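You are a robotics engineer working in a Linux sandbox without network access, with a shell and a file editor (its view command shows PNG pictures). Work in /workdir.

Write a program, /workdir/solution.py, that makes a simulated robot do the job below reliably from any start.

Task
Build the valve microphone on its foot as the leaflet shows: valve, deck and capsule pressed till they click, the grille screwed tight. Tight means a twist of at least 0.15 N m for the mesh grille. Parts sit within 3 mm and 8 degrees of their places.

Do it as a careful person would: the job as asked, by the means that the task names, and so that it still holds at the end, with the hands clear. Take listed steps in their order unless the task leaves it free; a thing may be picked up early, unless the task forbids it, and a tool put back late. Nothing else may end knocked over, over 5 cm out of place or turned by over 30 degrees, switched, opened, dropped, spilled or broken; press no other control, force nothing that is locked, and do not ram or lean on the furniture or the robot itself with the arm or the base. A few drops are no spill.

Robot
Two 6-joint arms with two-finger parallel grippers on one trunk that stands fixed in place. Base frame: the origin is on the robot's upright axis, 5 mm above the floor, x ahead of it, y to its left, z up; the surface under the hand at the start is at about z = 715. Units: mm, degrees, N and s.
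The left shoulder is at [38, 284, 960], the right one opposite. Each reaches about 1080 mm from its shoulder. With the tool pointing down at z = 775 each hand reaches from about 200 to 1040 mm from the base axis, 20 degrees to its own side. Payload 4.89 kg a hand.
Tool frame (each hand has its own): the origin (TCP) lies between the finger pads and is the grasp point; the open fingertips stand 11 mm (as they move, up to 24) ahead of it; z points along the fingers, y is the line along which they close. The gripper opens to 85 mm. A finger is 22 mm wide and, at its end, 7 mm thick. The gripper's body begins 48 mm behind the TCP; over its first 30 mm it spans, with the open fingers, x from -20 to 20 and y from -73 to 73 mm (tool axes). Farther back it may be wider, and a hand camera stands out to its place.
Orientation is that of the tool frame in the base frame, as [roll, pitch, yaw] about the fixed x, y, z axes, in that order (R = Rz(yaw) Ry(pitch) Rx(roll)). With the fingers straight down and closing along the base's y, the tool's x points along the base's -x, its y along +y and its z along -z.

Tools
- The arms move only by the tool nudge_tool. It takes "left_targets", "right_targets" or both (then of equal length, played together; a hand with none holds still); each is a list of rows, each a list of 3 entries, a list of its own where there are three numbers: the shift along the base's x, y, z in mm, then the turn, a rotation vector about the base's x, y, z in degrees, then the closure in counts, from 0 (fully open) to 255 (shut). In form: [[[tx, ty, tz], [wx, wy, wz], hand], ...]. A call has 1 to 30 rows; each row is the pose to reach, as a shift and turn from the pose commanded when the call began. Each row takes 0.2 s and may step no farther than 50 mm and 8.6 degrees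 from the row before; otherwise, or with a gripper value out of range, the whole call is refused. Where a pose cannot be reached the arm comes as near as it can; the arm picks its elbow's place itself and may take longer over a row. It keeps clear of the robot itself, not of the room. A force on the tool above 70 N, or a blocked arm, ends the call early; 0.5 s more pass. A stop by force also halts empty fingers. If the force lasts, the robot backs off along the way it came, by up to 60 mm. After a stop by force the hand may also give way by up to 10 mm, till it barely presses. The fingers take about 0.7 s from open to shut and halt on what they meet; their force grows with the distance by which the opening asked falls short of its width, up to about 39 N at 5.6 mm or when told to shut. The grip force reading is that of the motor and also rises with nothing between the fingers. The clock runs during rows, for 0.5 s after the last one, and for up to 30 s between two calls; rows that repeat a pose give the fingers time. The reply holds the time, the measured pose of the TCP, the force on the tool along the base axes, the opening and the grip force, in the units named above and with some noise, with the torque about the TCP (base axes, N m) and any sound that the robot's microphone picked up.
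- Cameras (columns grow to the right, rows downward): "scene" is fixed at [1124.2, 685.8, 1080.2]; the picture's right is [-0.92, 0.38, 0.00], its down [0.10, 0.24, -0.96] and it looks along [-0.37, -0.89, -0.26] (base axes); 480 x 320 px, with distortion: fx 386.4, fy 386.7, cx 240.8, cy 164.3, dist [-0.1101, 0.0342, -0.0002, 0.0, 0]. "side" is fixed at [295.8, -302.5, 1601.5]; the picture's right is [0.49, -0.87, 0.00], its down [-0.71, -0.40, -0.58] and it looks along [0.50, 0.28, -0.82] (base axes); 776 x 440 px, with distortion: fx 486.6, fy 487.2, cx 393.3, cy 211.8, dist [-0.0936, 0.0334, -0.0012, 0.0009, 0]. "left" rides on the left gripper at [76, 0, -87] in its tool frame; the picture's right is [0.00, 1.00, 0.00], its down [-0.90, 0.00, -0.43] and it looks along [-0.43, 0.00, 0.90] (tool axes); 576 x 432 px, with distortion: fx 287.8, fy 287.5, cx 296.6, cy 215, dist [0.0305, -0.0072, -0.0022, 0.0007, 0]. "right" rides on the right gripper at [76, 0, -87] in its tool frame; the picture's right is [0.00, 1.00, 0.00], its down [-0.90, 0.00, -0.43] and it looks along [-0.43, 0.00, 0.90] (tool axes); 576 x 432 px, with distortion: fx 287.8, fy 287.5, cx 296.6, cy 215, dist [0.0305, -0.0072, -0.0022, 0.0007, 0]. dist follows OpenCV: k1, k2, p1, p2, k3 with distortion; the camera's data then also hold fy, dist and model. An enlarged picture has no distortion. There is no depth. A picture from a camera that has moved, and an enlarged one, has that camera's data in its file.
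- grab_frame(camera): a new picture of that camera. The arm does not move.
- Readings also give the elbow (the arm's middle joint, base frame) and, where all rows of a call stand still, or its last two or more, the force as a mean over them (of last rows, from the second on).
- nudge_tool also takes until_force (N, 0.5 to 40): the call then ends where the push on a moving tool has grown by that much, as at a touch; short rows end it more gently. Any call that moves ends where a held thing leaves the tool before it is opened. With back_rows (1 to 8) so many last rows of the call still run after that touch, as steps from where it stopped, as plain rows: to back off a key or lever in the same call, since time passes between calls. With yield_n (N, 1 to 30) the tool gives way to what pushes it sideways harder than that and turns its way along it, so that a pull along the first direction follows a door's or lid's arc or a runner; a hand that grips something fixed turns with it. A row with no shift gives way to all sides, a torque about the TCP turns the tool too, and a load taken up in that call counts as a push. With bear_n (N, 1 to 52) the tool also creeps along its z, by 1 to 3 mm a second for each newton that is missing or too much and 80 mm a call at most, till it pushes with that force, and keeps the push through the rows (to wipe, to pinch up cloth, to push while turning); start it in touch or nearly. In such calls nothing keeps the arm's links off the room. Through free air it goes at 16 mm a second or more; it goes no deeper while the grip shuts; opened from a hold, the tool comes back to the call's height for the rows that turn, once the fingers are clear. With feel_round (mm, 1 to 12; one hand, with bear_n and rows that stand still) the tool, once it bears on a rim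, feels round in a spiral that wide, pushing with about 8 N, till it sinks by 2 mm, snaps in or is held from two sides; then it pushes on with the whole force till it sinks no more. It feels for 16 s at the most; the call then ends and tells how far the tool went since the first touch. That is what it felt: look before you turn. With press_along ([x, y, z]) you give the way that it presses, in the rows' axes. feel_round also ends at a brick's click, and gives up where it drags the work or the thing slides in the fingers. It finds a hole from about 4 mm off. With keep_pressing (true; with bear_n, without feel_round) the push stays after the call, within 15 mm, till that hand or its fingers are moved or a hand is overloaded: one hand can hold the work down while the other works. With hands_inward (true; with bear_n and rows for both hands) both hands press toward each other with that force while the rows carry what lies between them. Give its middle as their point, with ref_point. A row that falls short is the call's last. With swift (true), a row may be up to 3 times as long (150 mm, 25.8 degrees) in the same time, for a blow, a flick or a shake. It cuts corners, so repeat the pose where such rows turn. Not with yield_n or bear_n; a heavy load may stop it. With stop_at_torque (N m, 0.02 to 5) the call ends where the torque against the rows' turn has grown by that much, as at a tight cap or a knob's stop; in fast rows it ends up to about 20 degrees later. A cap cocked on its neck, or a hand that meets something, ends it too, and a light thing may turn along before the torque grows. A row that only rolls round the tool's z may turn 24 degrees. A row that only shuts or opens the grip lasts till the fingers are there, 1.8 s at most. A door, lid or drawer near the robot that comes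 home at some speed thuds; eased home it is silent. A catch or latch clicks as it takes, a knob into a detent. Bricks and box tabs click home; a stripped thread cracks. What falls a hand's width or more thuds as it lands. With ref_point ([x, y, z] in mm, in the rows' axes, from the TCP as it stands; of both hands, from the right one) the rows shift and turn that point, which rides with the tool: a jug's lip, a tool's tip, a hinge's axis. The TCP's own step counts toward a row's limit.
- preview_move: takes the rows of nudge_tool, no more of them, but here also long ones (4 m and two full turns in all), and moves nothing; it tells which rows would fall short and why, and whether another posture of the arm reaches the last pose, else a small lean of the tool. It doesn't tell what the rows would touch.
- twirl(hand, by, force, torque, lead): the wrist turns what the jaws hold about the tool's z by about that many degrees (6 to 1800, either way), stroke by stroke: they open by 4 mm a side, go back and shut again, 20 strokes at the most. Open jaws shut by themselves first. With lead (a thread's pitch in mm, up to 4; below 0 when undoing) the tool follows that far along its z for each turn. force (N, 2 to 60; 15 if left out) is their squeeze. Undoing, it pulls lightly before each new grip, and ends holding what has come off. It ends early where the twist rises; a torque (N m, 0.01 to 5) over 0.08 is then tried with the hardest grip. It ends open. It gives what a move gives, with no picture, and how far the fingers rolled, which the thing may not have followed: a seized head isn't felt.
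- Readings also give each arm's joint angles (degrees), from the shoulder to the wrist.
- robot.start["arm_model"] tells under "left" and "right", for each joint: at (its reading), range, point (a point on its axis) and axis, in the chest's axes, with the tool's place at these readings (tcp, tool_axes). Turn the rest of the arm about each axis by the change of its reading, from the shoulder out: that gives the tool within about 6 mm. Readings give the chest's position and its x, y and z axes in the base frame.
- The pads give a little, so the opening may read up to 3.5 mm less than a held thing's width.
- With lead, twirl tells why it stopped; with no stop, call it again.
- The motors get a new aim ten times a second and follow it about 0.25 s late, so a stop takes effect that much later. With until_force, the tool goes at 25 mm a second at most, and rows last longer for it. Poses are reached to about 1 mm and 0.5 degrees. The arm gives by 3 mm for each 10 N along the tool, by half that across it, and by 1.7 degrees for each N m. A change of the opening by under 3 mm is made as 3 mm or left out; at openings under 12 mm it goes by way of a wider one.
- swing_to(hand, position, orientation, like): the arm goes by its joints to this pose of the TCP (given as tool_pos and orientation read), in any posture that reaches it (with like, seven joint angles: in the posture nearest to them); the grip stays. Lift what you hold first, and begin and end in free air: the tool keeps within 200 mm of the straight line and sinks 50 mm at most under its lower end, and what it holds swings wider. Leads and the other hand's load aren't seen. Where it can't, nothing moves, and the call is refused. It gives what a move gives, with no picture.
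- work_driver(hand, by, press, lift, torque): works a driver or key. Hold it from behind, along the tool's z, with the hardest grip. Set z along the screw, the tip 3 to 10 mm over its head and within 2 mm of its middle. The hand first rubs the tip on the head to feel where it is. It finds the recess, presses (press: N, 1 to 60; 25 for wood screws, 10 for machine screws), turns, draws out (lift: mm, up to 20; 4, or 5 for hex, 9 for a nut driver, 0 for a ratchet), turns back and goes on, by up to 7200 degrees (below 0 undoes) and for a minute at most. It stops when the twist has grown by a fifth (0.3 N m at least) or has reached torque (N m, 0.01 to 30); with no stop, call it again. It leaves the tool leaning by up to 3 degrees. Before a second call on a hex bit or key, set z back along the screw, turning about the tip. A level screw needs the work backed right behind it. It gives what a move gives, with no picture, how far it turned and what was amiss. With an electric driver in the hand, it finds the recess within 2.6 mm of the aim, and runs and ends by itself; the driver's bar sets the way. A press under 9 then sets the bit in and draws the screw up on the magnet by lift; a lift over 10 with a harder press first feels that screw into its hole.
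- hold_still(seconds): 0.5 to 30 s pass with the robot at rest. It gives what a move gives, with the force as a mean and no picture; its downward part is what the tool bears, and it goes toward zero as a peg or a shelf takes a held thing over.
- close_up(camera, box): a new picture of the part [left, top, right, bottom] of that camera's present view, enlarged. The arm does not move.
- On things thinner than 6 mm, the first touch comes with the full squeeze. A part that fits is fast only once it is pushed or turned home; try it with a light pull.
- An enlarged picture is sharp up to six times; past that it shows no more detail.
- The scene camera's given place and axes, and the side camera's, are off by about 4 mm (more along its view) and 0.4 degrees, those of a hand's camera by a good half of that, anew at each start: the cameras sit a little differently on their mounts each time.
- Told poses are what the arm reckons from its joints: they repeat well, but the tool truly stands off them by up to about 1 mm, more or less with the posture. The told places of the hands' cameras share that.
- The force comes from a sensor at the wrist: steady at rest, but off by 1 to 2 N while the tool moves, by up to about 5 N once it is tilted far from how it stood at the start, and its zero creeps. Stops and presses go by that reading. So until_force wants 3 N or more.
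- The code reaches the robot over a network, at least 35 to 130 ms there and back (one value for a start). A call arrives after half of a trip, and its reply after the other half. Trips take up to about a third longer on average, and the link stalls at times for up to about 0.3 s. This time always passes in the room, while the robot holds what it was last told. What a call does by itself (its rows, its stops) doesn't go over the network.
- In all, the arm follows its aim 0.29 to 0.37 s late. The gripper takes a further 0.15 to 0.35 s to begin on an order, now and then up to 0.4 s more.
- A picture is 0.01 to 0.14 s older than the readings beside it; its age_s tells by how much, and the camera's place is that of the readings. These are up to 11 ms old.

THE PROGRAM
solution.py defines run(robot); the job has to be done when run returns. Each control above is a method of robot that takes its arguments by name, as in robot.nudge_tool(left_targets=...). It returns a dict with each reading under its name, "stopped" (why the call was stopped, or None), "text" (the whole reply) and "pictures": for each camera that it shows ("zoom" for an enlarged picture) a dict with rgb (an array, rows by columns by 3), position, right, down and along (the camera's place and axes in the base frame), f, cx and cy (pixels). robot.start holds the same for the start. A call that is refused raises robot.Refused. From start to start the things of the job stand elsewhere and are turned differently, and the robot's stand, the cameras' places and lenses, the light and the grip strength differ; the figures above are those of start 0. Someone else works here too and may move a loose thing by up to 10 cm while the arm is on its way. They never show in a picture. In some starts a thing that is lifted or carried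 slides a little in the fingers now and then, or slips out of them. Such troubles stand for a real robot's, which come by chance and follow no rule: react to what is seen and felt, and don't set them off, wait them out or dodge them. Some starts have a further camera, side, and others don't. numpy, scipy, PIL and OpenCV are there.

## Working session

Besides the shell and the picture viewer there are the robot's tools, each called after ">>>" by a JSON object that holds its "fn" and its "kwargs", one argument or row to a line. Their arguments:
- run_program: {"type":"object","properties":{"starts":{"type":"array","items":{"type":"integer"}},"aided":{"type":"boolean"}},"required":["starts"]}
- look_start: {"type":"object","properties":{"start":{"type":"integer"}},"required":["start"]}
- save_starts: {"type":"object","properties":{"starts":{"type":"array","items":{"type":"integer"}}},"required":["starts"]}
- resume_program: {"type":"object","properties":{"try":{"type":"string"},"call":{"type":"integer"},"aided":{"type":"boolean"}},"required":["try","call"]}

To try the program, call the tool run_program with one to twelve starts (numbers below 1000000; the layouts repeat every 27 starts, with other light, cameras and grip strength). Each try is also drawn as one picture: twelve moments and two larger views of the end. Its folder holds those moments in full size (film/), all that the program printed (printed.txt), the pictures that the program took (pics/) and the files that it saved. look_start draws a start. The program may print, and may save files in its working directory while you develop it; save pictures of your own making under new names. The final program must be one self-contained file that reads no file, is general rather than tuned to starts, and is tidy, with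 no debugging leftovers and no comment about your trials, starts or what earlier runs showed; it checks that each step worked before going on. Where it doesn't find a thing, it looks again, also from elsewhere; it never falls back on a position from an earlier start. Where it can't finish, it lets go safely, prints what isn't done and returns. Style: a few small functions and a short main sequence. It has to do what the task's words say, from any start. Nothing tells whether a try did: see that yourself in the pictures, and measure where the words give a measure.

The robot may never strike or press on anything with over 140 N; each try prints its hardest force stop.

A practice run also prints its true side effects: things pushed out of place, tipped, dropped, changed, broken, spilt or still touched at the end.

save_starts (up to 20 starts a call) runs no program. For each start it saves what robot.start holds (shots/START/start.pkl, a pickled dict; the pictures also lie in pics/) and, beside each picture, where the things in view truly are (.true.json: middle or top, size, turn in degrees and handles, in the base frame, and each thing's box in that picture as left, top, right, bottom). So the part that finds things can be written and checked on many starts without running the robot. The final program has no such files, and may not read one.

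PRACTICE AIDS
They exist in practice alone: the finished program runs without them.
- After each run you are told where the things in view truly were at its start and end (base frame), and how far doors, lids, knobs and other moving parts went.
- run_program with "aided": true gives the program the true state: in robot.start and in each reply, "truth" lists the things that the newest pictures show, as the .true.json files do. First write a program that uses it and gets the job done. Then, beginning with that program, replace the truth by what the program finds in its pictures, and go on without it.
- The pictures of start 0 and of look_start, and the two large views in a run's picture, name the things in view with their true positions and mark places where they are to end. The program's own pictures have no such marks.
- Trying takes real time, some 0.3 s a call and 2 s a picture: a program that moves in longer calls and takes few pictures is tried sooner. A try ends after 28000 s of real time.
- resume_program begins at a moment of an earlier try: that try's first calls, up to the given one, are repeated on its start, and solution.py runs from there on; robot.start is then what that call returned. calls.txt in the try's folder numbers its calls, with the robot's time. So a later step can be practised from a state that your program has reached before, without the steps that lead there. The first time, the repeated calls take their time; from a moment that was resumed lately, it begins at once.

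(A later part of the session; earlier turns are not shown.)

```bash
cd /workdir && ls && cat src/p1_base.py
```

```text
__pycache__
data
dbg1.py
dev.py
ex1.py
ex3.py
lay.py
mic.py
mk.py
mont.py
old
pics
runs
sc1.py
shots
solution.py
src
st1.py
st2.py
start0
top.py
v
import contextlib
import functools
import itertools

import cv2
import numpy as np
from numpy.linalg import inv, norm
from scipy import ndimage
from scipy.spatial import cKDTree
from scipy.spatial.transform import Rotation


class Trouble(Exception):
    """A step did not work."""


class NoWay(Trouble):
    """A move could not be planned."""


# ---------------------------------------------------------------- poses (4 x 4, mm, degrees)

def frame(position=(0, 0, 0), axes=np.eye(3)):
    pose = np.eye(4)
    pose[:3, :3], pose[:3, 3] = axes, position
    return pose


def shift(x=0, y=0, z=0):
    return frame((x, y, z))


def turn(x=0, y=0, z=0):
    return frame(axes=Rotation.from_rotvec((x, y, z), degrees=True).as_matrix())


def step(six):
    return shift(*six[:3]) @ turn(*six[3:6])


def apply(pose, points):
    return points @ np.swapaxes(pose[..., :3, :3], -1, -2) + pose[..., None, :3, 3]


def unit(v):
    return v / (norm(v, axis=-1, keepdims=True) + 1e-12)


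def difference(start, goal):
    """The shift and the rotation vector, in base axes, that lead from start to goal."""
    rotation = Rotation.from_matrix(goal[:3, :3] @ start[:3, :3].T)
    return goal[:3, 3] - start[:3, 3], rotation.as_rotvec(degrees=True)


def between(start, goal, mm=45, degrees=8):
    """Poses on the straight way to goal, without start."""
    move, rotation = difference(start, goal)
    n = int(np.ceil(max(norm(move) / mm, norm(rotation) / degrees, 1)))
    return [frame(start[:3, 3] + move * k, turn(*rotation * k)[:3, :3] @ start[:3, :3])
            for k in np.arange(1, n + 1) / n]


DOWN = turn(y=180)
UP = np.array([0, 0, 1.0])


# ---------------------------------------------------------------- the arms

SIDES = {'left': 1, 'right': -1}
UPPER_ARM, FOREARM, WRIST_STEP, WRIST_SIDE, HAND_LENGTH = 425, 392, 100, 134, 242
JOINT_RANGE = np.array([[-160, -85, 20, -55, 25, -166], [160, 105, 156, 260, 155, 166]])


def arm_base(side):
    return np.array([60, 420 * side, 960.0])


def arm_plane(heading):
    zero = np.zeros_like(heading)
    return (np.stack([np.cos(heading), np.sin(heading), zero], -1),
            np.stack([-np.sin(heading), np.cos(heading), zero], -1))


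def dot(a, b):
    return (a * b).sum(-1)


def joints_for(side, poses, leeway=0):
    """Joint angles that reach the tool poses, NaN where none do."""
    x, y, z, at = (poses[..., :3, k] for k in range(4))
    wrist = at - HAND_LENGTH * z - arm_base(side)
    with np.errstate(invalid='ignore'):
        heading = (np.arctan2(wrist[..., 1], wrist[..., 0])
                   + side * np.arcsin(WRIST_SIDE / norm(wrist[..., :2], axis=-1)))
        ahead, across = arm_plane(heading)
        link = unit(np.cross(z, across))
        out, up = dot(wrist - WRIST_STEP * link, ahead), (wrist - WRIST_STEP * link)[..., 2]
        elbow = np.arccos((out ** 2 + up ** 2 - UPPER_ARM ** 2 - FOREARM ** 2) / (2 * UPPER_ARM * FOREARM))
        lift = np.arctan2(out, up) - np.arctan2(FOREARM * np.sin(elbow), UPPER_ARM + FOREARM * np.cos(elbow))
        q = np.degrees(np.stack([
            -side * heading, lift, elbow, lift + elbow + np.arctan2(link[..., 2], dot(link, ahead)),
            np.arccos(side * dot(z, across)), np.arctan2(-side * dot(y, link), -dot(x, link))], -1))
        within = ((q >= JOINT_RANGE[0] - leeway) & (q <= JOINT_RANGE[1] + leeway)).all(-1, keepdims=True)
    return np.where(within, q, np.nan)


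def chain(side, joints):
    """The tool poses at these joint angles, and the points along the arm from base to wrist."""
    q = np.radians(np.moveaxis(joints, -1, 0))[..., None]
    ahead, across = arm_plane(-side * q[0, ..., 0])
    inward = -side * across
    base = arm_base(side) + 0 * ahead
    elbow = base + UPPER_ARM * (np.sin(q[1]) * ahead + np.cos(q[1]) * UP)
    end = elbow + FOREARM * (np.sin(q[1] + q[2]) * ahead + np.cos(q[1] + q[2]) * UP)
    link = np.cos(q[3] - q[1] - q[2]) * ahead + np.sin(q[3] - q[1] - q[2]) * UP
    wrist = end + WRIST_STEP * link + WRIST_SIDE * inward
    z = side * np.cos(q[4]) * across + np.sin(q[4]) * np.cross(across, link)
    x = -np.cos(q[5]) * link + side * np.sin(q[5]) * np.cross(z, link)
    poses = np.zeros(z.shape[:-1] + (4, 4))
    poses[..., :3, :] = np.stack([x, np.cross(z, x), z, wrist + HAND_LENGTH * z], -1)
    poses[..., 3, 3] = 1
    points = [base, base + 138 * inward, elbow + 138 * inward, elbow + 7 * inward, end + 7 * inward,
              end + WRIST_SIDE * inward, wrist, wrist + 140 * z]
    return poses, np.stack(points, -2)


def fingertip(width):
    """How far the fingertips stand ahead of the TCP at this opening."""
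    return np.sqrt(57.15 ** 2 - (width / 2 - 4.9) ** 2) - 32.04


def camera_pose(picture):
    axes = np.array([picture[k] for k in ('right', 'down', 'along')], float).T
    return frame(picture['position'], Rotation.from_matrix(axes).as_matrix())


def lens_matrix(picture):
    return np.array([[picture['f'], 0, picture['cx']], [0, picture['f'], picture['cy']], [0, 0, 1]])


class Arm:
    def __init__(self, robot, name):
        self.robot, self.name, self.side = robot, name, SIDES[name]
        self.closure = 0
        self.read(robot.start)
        self.lens = robot.start['pictures'][name]
        self.eye = self.told_eye = inv(self.pose) @ camera_pose(self.lens)

    def read(self, reply):
        axes = Rotation.from_euler('xyz', reply[self.name + '_orientation'], degrees=True).as_matrix()
        self.pose = frame(reply[self.name + '_tool_pos'], axes)
        self.width = reply[self.name + '_width']
        self.force = np.array(reply[self.name + '_contact_force'])
        self.torque = np.array(reply[self.name + '_wrist_torque'])
        return reply

    @property
    def joints(self):
        return joints_for(self.side, self.pose, leeway=30)

    def follow(self, poses, degrees=8.5, **options):
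        """Go through the poses, up to the first stop; gives the last reply."""
        while True:
            poses = between(self.pose, poses[0], 49, degrees) + list(poses[1:])
            rows = [[*(v.tolist() for v in difference(self.pose, pose)), self.closure] for pose in poses[:30]]
            reply, poses = self.read(self.robot.nudge_tool(**{self.name + '_targets': rows}, **options)), poses[30:]
            if reply['stopped'] or not poses:
                return reply

    def move(self, goal, mm=45, **options):
        return self.follow(between(self.pose, goal, mm), **options)

    def go(self, goal, mm=45, **options):
        """A straight move on which nothing should be met."""
        reply = self.move(goal, mm, **options)
        if reply['stopped']:
            raise Trouble(reply['stopped'])

    def ease(self, goal, **options):
        """Come down on the goal in rows that are short enough to leave no lag, yet not skipped."""
        poses = between(self.pose, shift(z=5) @ goal, 12) if self.pose[2, 3] > goal[2, 3] + 7 else []
        return self.follow(poses + [shift(z=2.4) @ goal, goal], **options)

    def open_to(self, width):
        self.closure = int(np.clip(round((85 - width) * 3), 0, 255))
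        return self.follow([self.pose])

    def photograph(self, box):
        picture = self.robot.close_up(camera=self.name, box=[int(v) for v in box])['pictures']['zoom']
        self.pose = camera_pose(picture) @ inv(self.told_eye)
        return View(picture['rgb'], lens_matrix(picture), self.pose, self.eye)

    def look(self, point=None, radius=None):
        """An undistorted picture of the whole view, or of so much round a point."""
        size = np.array(self.lens['rgb'].shape[1::-1])
        middle, half = size / 2, size / 2
        if point is not None:
            seen = lens_matrix(self.lens) @ apply(inv(self.pose @ self.eye), np.array([point]))[0]
            half = half * np.clip(2 * radius * self.lens['f'] / seen[2] / size[1], 1 / 6, 1)
            middle = np.clip(seen[:2] / seen[2], half, size - half)
        return self.photograph([*(middle - half), *(middle + half)])

    def look_closely(self):
        """The view above the fingers at three times the size, put together from enlarged pictures."""
        whole, size = self.look(), np.array(self.lens['rgb'].shape[1::-1])
        enlarge, shape = np.diag([3.0, 3, 1]), (3 * whole.size[0], 2 * whole.size[1])
        rgb = cv2.warpAffine(whole.rgb, enlarge[:2], shape, borderMode=cv2.BORDER_REPLICATE)
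        for corner in itertools.product((0, 0.32, 0.64), (0, 0.32)):
            tile = self.photograph([*(size * corner), *(size * np.add(corner, 0.36))])
            warp = (enlarge @ whole.matrix @ inv(tile.matrix))[:2]
            inside = cv2.warpAffine(np.ones(tile.size[::-1], 'u1'), warp, shape, flags=cv2.INTER_NEAREST) > 0
            patch = cv2.warpAffine(tile.rgb, warp, shape, borderMode=cv2.BORDER_REPLICATE)[inside]
            rgb[inside] = np.minimum(patch * (rgb[inside].mean(0) / patch.mean(0)), 255)
        return View(rgb, enlarge @ whole.matrix, self.pose, self.eye)
```

```bash
cd /workdir && cat src/p2_shapes.py src/p3_fit.py
```

```text
# ---------------------------------------------------------------- the parts' shapes

# Each part is a few turned bodies at nominal size, upright as it is built in: (x of the body's axis,
# whether it is opaque, profile). A profile lists (radius, height, 1 for a sharp edge).
RODS = (15.2, -15.2)
BODIES = {
    'foot': [(0, True, [(0, 0, 0), (57.9, 0, 1), (57.9, 10.85, 1), (14, 17, 0), (11.5, 17, 0), (11.5, 38, 0),
                        (24, 38, 1), (24, 44.06, 1), (20.18, 44.06, 1), (20.18, 49.33, 1), (12.59, 49.33, 1),
                        (12.59, 56.96, 1), (11.17, 56.96, 1), (11.17, 49.33, 1), (0, 49.33, 0)]),
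             *[(x, True, [(0, 49, 0), (2.11, 49, 0), (2.11, 133.02, 1), (1.29, 134.1, 1), (0, 134.1, 0)])
               for x in RODS]],
    'can': [(0, True, [(0, 0, 0), (9.6, 0, 1), (10.54, 1.1, 1), (10.54, 21.5, 1), (9.6, 22.6, 1), (6.91, 22.6, 1),
                       (0, 22.6, 0)])],
    'card': [(0, True, [(0, 0, 0), (19.67, 0, 1), (19.67, 2.82, 1), (11.8, 2.82, 1), (11.8, 13.89, 1),
                        (9.11, 13.89, 1), (9.11, 2.82, 1), (0, 2.82, 0)]),
             *[(x, False, [(2.65, 2.82, 1)]) for x in RODS]],
    'valve': [(0, True, [(0, 0, 0), (8, 0, 0), (8.93, 1.1, 1), (8.93, 12.1, 1), (5.44, 12.1, 0), (5.44, 35, 0),
                         (7.78, 35, 0), (7.78, 37.45, 1), (0, 37.45, 0)]),
              (0, False, [(0, 13, 0), (8.9, 13, 0), (8.9, 37, 0), (7, 42, 0), (0, 44.8, 0)])],
    'deck': [(0, True, [(0, 0, 0), (19.75, 0, 1), (19.75, 9.73, 1), (19.75, 17.65, 1), (5.18, 17.65, 1),
                        (5.18, 9.73, 1), (0, 9.73, 0)]),
             *[(x, False, [(2.5, 0, 1)]) for x in RODS]],
    'capsule': [(0, True, [(0, 0, 0), (3.9, 0, 1), (4.95, 1.1, 1), (4.95, 7.4, 1), (14.95, 7.4, 1),
                           (14.95, 18.15, 1), (13.97, 19.3, 1), (11.34, 19.3, 1), (0, 19.3, 0)])],
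    'ring': [(0, True, [(20.6, 0, 1), (24.2, 0, 1), (24.2, 9.8, 1), (20.6, 9.8, 1), (20.6, 0, 0)])],
    'tube': [(0, True, [(20.6, 0, 1), (24, 0, 1), (24, 83.5, 1), (20.6, 83.5, 1), (20.6, 0, 0)])],
    'grille': [(0, True, [(20, 0, 1), (24.28, 0, 1), (24.28, 10.2, 1), (24.28, 39.7, 1), (21.95, 45.4, 1),
                          (12, 49.6, 0), (0, 50, 0), (0, 42, 0), (20, 42, 0), (20, 0, 0)])],
    'foam': [(0, True, [(24.8, 0, 1), (29.47, 0, 1), (29.47, 35.8, 1), (27, 43.8, 0), (18.9, 49.8, 0), (0, 52, 0),
                        (0, 44, 0), (24.8, 42, 0), (24.8, 0, 0)])],
    'holder': [(0, True, [(6, 0, 0), (12, 0, 1), (12, 9.5, 1), (6, 9.5, 1), (6, 0, 0)])],
}


class Lathe:
    """One turned body."""

    def __init__(self, x, opaque, profile, size):
        self.x, self.opaque, self.profile = x * size, opaque, np.array(profile) * (size, size, 1)
        corners = (self.profile[:, :2] + (0, 100)) * 4
        section = cv2.fillPoly(np.zeros((1400, 680), np.uint8), [np.round(corners * 8).astype(np.int32)], 1, shift=3)
        self.field = (cv2.distanceTransform(1 - section, cv2.DIST_L2, 5)
                      - cv2.distanceTransform(section, cv2.DIST_L2, 5) + section) / 4

    def distance(self, points):
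        """From the surface, below zero inside; about 100 for all that is far away."""
        row = np.clip(points[..., 2] * 4 + 400.5, 0, 1399).astype(int)
        column = np.minimum(np.hypot(points[..., 0] - self.x, points[..., 1]) * 4 + 0.5, 679).astype(int)
        return self.field[row, column]

    def outline(self, eye):
        """Points and directions along the sharp edges, and along the contour as seen from eye."""
        rows = []
        for r, z, sharp in self.profile:
            if sharp:
                n = int(np.clip(4 * r, 20, 80))
                rows += [(r, z, a, 0, 0, 1) for a in np.arange(n) * 2 * np.pi / n]
        distance, bearing = np.hypot(eye[0] - self.x, eye[1]), np.arctan2(eye[1], eye[0] - self.x)
        for (r, z, _), (dr, dz, _) in zip(self.profile, np.diff(self.profile, axis=0)):
            if dz > 1.5 and abs(r + dr / dz * (eye[2] - z)) < distance:
                aside = np.arccos((r + dr / dz * (eye[2] - z)) / distance)
                n = int(np.clip(dz / 1.5, 2, 30))
                rows += [(r + k * dr, z + k * dz, bearing + a, dr, dz, 0)
                         for a in (aside, -aside) for k in (np.arange(n) + 0.5) / n]
        r, z, a, dr, dz, around = np.reshape(rows, (-1, 6)).T
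        cos, sin = np.cos(a), np.sin(a)
        return np.stack([np.c_[self.x + r * cos, r * sin, z],
                         unit(np.c_[dr * cos - around * sin, dr * sin + around * cos, dz])], 1)


class Part:
    """A thing of the job: its shape, and its pose (under its middle, z along its axis) once that is known."""

    def __init__(self, name, size, pose=None):
        self.name, self.size, self.pose, self.swell = name, size, pose, 0
        self.bodies = [Lathe(*body, size) for body in BODIES[name]]
        corners = np.vstack([body.profile[:, :2] for body in self.bodies])
        self.radius, self.height = corners.max(0)
        self.reach = np.hypot(self.radius, self.height / 2)
        self.rim = np.array([(r * np.cos(a), r * np.sin(a), z) for r, z in self.bodies[0].profile[:, :2] if r
                             for a in np.arange(16) * np.pi / 8])

    @property
    def middle(self):
        return self.pose[:3, 3] + self.pose[:3, 2] * self.height / 2

    def distance(self, points):
        local = apply(inv(self.pose), points)
        return np.min([body.distance(local) for body in self.bodies], 0)

    def hides(self, points, eye):
        """Which points the part hides from eye; both are given in its own frame."""
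        way = unit(eye - points)
        nearest = dot(UP * self.height / 2 - points, way)
        depth = np.linspace(np.maximum(nearest - self.reach, 0.7), np.maximum(nearest + self.reach, 0.7), 80)
        ray = points + depth[..., None] * way
        return np.any([(body.distance(ray) < -0.2).any(0) for body in self.bodies if body.opaque], 0)

    def edges(self, eye):
        """The edges that show from eye, both in the part's own frame."""
        edges = np.vstack([body.outline(eye) for body in self.bodies])
        return edges[~self.hides(edges[:, 0], eye)]


def pad_edges(side):
    """Edges of a fully open finger's pad that its camera sees, in the tool frame."""
    lines = np.array([[(-10.69, 42.5, 6), (-10.69, 42.5, -22)], [(-6, 42.5, 11), (6, 42.5, 11)],
                      [(9.7, 44, 9.72), (9.7, 49, 9.72)], [(10.69, 49.42, 6), (10.69, 49.42, -24)],
                      [(10.69, 44.38, 6), (10.69, 44.38, -24)], [(10.69, 44.5, -25.89), (10.69, 49, -25.89)]])
    return np.array([(a + k * (b - a), unit(b - a)) for a, b in lines * (1, side, 1) for k in np.linspace(0, 1, 14)])


@functools.lru_cache(maxsize=None)
def hand_balls(width):
    """The hand at this opening as balls (x, y, z, radius) in the tool frame."""
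    half, tip = width / 2, fingertip(width)
    knuckle = 54 + width / 8
    bars = [(7.5, (half + 3.5, tip - 3.5), (half + 3.5, tip - 34), 3.5),
            (5.5, (half + 6, tip - 11), (half + 6, tip - 36), 5.7),
            (8, (half + 10, tip - 42), (half + 10, tip - 42), 7.5),
            (14, (half + 7, tip - 46), (13, -72), 6.5),
            (5, (half + 16, tip - 45), (knuckle, -52), 10.5),
            (5, (knuckle, -52), (knuckle - 5, -78), 11),
            (5, (knuckle - 5, -78), (30, -80), 11),
            (14, (3, -55), (14, -55), 7)]
    balls = [(x, side * y, z, r) for wide, a, b, r in bars for side in (1, -1)
             for x in np.linspace(-wide, wide, int(2 * wide / r / 1.3) + 2)
             for y, z in np.linspace(a, b, int(norm(np.subtract(a, b)) / r / 1.1) + 1)]
    body = [(0, 0, -80, 26), (0, 0, -103, 40), (0, 0, -130, 44), (45, 0, -118, 12), (60, 0, -110, 12)]
    camera = [(x, y, z, 14) for x, z in ((73, -100), (86, -94)) for y in (-4, 4)]
    return np.array(balls + body + camera)


# ---------------------------------------------------------------- fitting shapes to pictures

class View:
    """An undistorted picture of a hand's camera."""

    def __init__(self, rgb, matrix, tool, eye):
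        self.rgb, self.matrix, self.tool, self.eye = rgb, matrix, tool, eye
        self.f, self.centre, self.size = matrix[0, 0], matrix[:2, 2], np.array(rgb.shape[1::-1])

    @property
    def pose(self):
        return self.tool @ self.eye

    def tone(self):
        return cv2.GaussianBlur(np.sqrt(self.rgb.astype('f4') + 8), (0, 0), 1.0)

    def pixels(self, seen):
        return self.centre + self.f * seen[..., :2] / seen[..., 2:]

    def shows(self, pixels, margin=3):
        return ((pixels > margin) & (pixels < self.size - 1 - margin)).all(-1)

    def trace(self, relative, edges):
        """Pixels and normals of the edges of a model with this pose relative to the camera."""
        pixels = self.pixels(apply(relative, edges[:, 0]))
        along = unit(self.pixels(apply(relative, edges[:, 0] + 0.1 * edges[:, 1])) - pixels)
        return pixels, along[:, ::-1] * (1, -1)

    def grain(self, blur):
        """How strong the edges are and which way they run, as a vector of twice their angle."""
        dx, dy = cv2.Sobel(self.tone, -1, 1, 0) / 8, cv2.Sobel(self.tone, -1, 0, 1) / 8
        xx, yy, xy = dot(dx, dx), dot(dy, dy), dot(dx, dy)
        return cv2.GaussianBlur(np.dstack([xx - yy, 2 * xy]) / (xx + yy + 0.15 ** 2)[..., None], (0, 0), blur)

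    def best_shift(self, pixels, normals, reach):
        """The shift of at most reach pixels that lays a traced outline best on the picture's edges."""
        reach, shown = int(reach), self.shows(pixels)
        (u, v), (nu, nv) = np.round(pixels[shown]).astype(int).T, normals[shown].T
        stencil = np.zeros((*self.rgb.shape[:2], 2), 'f4')
        np.add.at(stencil, (v, u), np.c_[nu * nu - nv * nv, 2 * nu * nv])
        grain = cv2.copyMakeBorder(self.grain(2), reach, reach, reach, reach, cv2.BORDER_CONSTANT)
        return np.array(cv2.minMaxLoc(cv2.matchTemplate(grain, stencil, cv2.TM_CCORR))[3]) - reach

    def snap(self, pixels, normals, reach):
        """For each point, the distance along its normal to the likeliest edge, and that edge's strength."""
        t = np.arange(-int(2.5 * reach) - 3, int(2.5 * reach) + 4.0)
        lines = pixels[:, None] + normals[:, None] * t[:, None]
        tone = sum(cv2.remap(self.tone, (lines + k * normals[:, None, ::-1] * (1, -1)).astype('f4'), None,
                             cv2.INTER_LINEAR, borderMode=cv2.BORDER_REPLICATE) for k in (-1.5, 0, 1.5))
        slope = norm(tone[:, 2:] - tone[:, :-2], axis=2) / 6
        before, peak, after, t = slope[:, :-2], slope[:, 1:-1], slope[:, 2:], t[2:-2]
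        strength = (peak >= before) * (peak > after) * peak ** 2 / (peak ** 2 + 0.25 ** 2)
        best = np.arange(len(pixels)), (strength * np.exp(-0.5 * (t / reach) ** 2)).argmax(1)
        exact = 0.5 * (before - after)[best] / np.minimum((before - 2 * peak + after)[best], -1e-6)
        return t[best[1]] + np.clip(exact, -1, 1), strength[best] * self.shows(pixels)


def solve(errors, x, weights, spread, tolerance):
    """A few robust Gauss-Newton steps that make errors(x) small; spread is what x may plausibly be."""
    for _ in range(3):
        error = errors(x)
        slopes = np.array([(errors(x + d) - error) / 1e-3 for d in np.eye(len(x)) * 1e-3])
        weighted = slopes * weights / (1 + (error / tolerance) ** 2)
        x = x - np.linalg.solve(weighted @ slopes.T + np.diag(spread ** -2.0), weighted @ error + x / spread ** 2)
    return x


def align(sights, place, spread, slack=0, reaches=(0.8, 0.5, 0.3, 0.2)):
    """Find the parameters x that lay the models' edges on those of the pictures.

    sights lists (view, edges) and place(x) each model's pose relative to that camera. The models may
    be up to slack mm off at first. Gives x, and for each sight the share of its edges that are found.
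    """
    spread = np.array(spread, float)
    x = np.zeros(len(spread))
    for reach in ([slack] if slack else []) + list(reaches):
        marks, weights, found = [], [], []
        for (view, edges), relative in zip(sights, place(x)):
            pixels, normals = view.trace(relative, edges)
            per_mm = view.f / np.median(apply(relative, edges[:, 0])[:, 2])
            if reach is slack:
                offset, strength = normals @ view.best_shift(pixels, normals, slack * per_mm), view.shows(pixels)
            else:
                offset, strength = view.snap(pixels, normals, max(reach * per_mm, 1.3))
            marks.append((pixels + normals * offset[:, None], normals))
            weights.append(strength * min(1, 100 / len(edges)) * (0.1 if reach is slack else 3))
            found.append((strength * (abs(offset) < max(0.25 * per_mm, 1.2))).sum() / max(view.shows(pixels).sum(), 1))

        def errors(x):
            return np.concatenate([dot(view.pixels(apply(relative, edges[:, 0])) - mark, normals) for
                                   (view, edges), relative, (mark, normals) in zip(sights, place(x), marks)])
        x = solve(errors, x, np.concatenate(weights), spread, 50 if reach is slack else 0.6 + 2 * reach)
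    return x, np.array(found)


def grown(percent):
    return np.diag([1 + percent / 100] * 3 + [1])


def behind(eye, points, centres, radii):
    """Which points the balls hide from eye."""
    along = unit(points - eye) @ (centres - eye).T
    nearest = np.clip(along, 0, norm(points - eye, axis=1)[:, None])
    return (dot(centres - eye, centres - eye) - 2 * nearest * along + nearest ** 2 < radii ** 2).any(1)


def visible_edges(part, view, hiders=(), width=None):
    """The part's edges that neither the hiders nor the view's own fingers, at this opening, hide."""
    eye = view.pose[:3, 3:].T
    edges = part.edges(apply(inv(part.pose), eye)[0])
    points = apply(part.pose, edges[:, 0])
    shown = view.shows(view.pixels(apply(inv(view.pose), points)), -20)
    for other in hiders:
        if other is not part:
            shown &= ~other.hides(apply(inv(other.pose), points), apply(inv(other.pose), eye)[0])
    if width is not None:
        balls = hand_balls(round(width))[:-9]
        shown &= ~behind(eye[0], points, apply(view.tool, balls[:, :3]), balls[:, 3])
    return edges[shown]


def locate(part, views, spread, axes=np.eye(3), slack=0, hiders=(), width=None):
    """Correct the part's pose from the views; spread tells how far it may shift along and turn about the axes.

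    Gives the share of its edges that the pictures bear out.
    """
    pivot, start = frame(part.middle, axes), part.pose
    sights = [(view, visible_edges(part, view, hiders, width)) for view in views]
    sights = [sight for sight in sights if len(sight[1]) > 10]
    if not sights:
        return 0
    cameras, rest = np.array([inv(view.pose) @ pivot for view, _ in sights]), inv(pivot) @ start
    x, found = align(sights, lambda x: cameras @ (step(x) @ grown(part.swell + x[6]) @ rest), spread, slack)
    part.pose, part.swell = pivot @ step(x) @ rest, part.swell + x[6]
    return found.mean()


def calibrate_by_pads(arm):
    """Find how the hand's camera truly sits, from the open fingers' pads."""
    arm.open_to(85)
    arm.pad_sights = [(arm.look(apply(arm.pose, np.array([[0, 46 * side, -8]]))[0], 27), pad_edges(side))
                      for side in (1, -1)]
    x, found = align(arm.pad_sights, lambda x: [inv(arm.told_eye @ step(x))] * 2, [2, 2, 2, 0.25, 0.25, 0.25], 7)
    arm.eye = arm.told_eye @ step(x)
    return found.mean()


def calibrate_on_foot(arm, foot, views):
    """Fit the camera's mount, the foot's pose and the parts' size to views from several sides."""
    sights = [(view, visible_edges(foot, view, width=85)) for view in views] + arm.pad_sights
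    tools = np.array([inv(view.tool) @ foot.pose for view in views])

    def place(x):
        eye = inv(arm.eye @ step(x[:6]))
        return [*(eye @ tools @ step(x[6:12]) @ grown(x[12])), eye, eye]
    x, found = align(sights, place, [1, 1, 1, 0.3, 0.3, 0.3, 3, 3, 3, 0.1, 0.1, 3, 2], reaches=(1.5, 1, 0.6, 0.4, 0.3, 0.3))
    arm.eye = arm.eye @ step(x[:6])
    return Part('foot', foot.size * (1 + x[12] / 100), foot.pose @ step(x[6:12])), found.mean()
```

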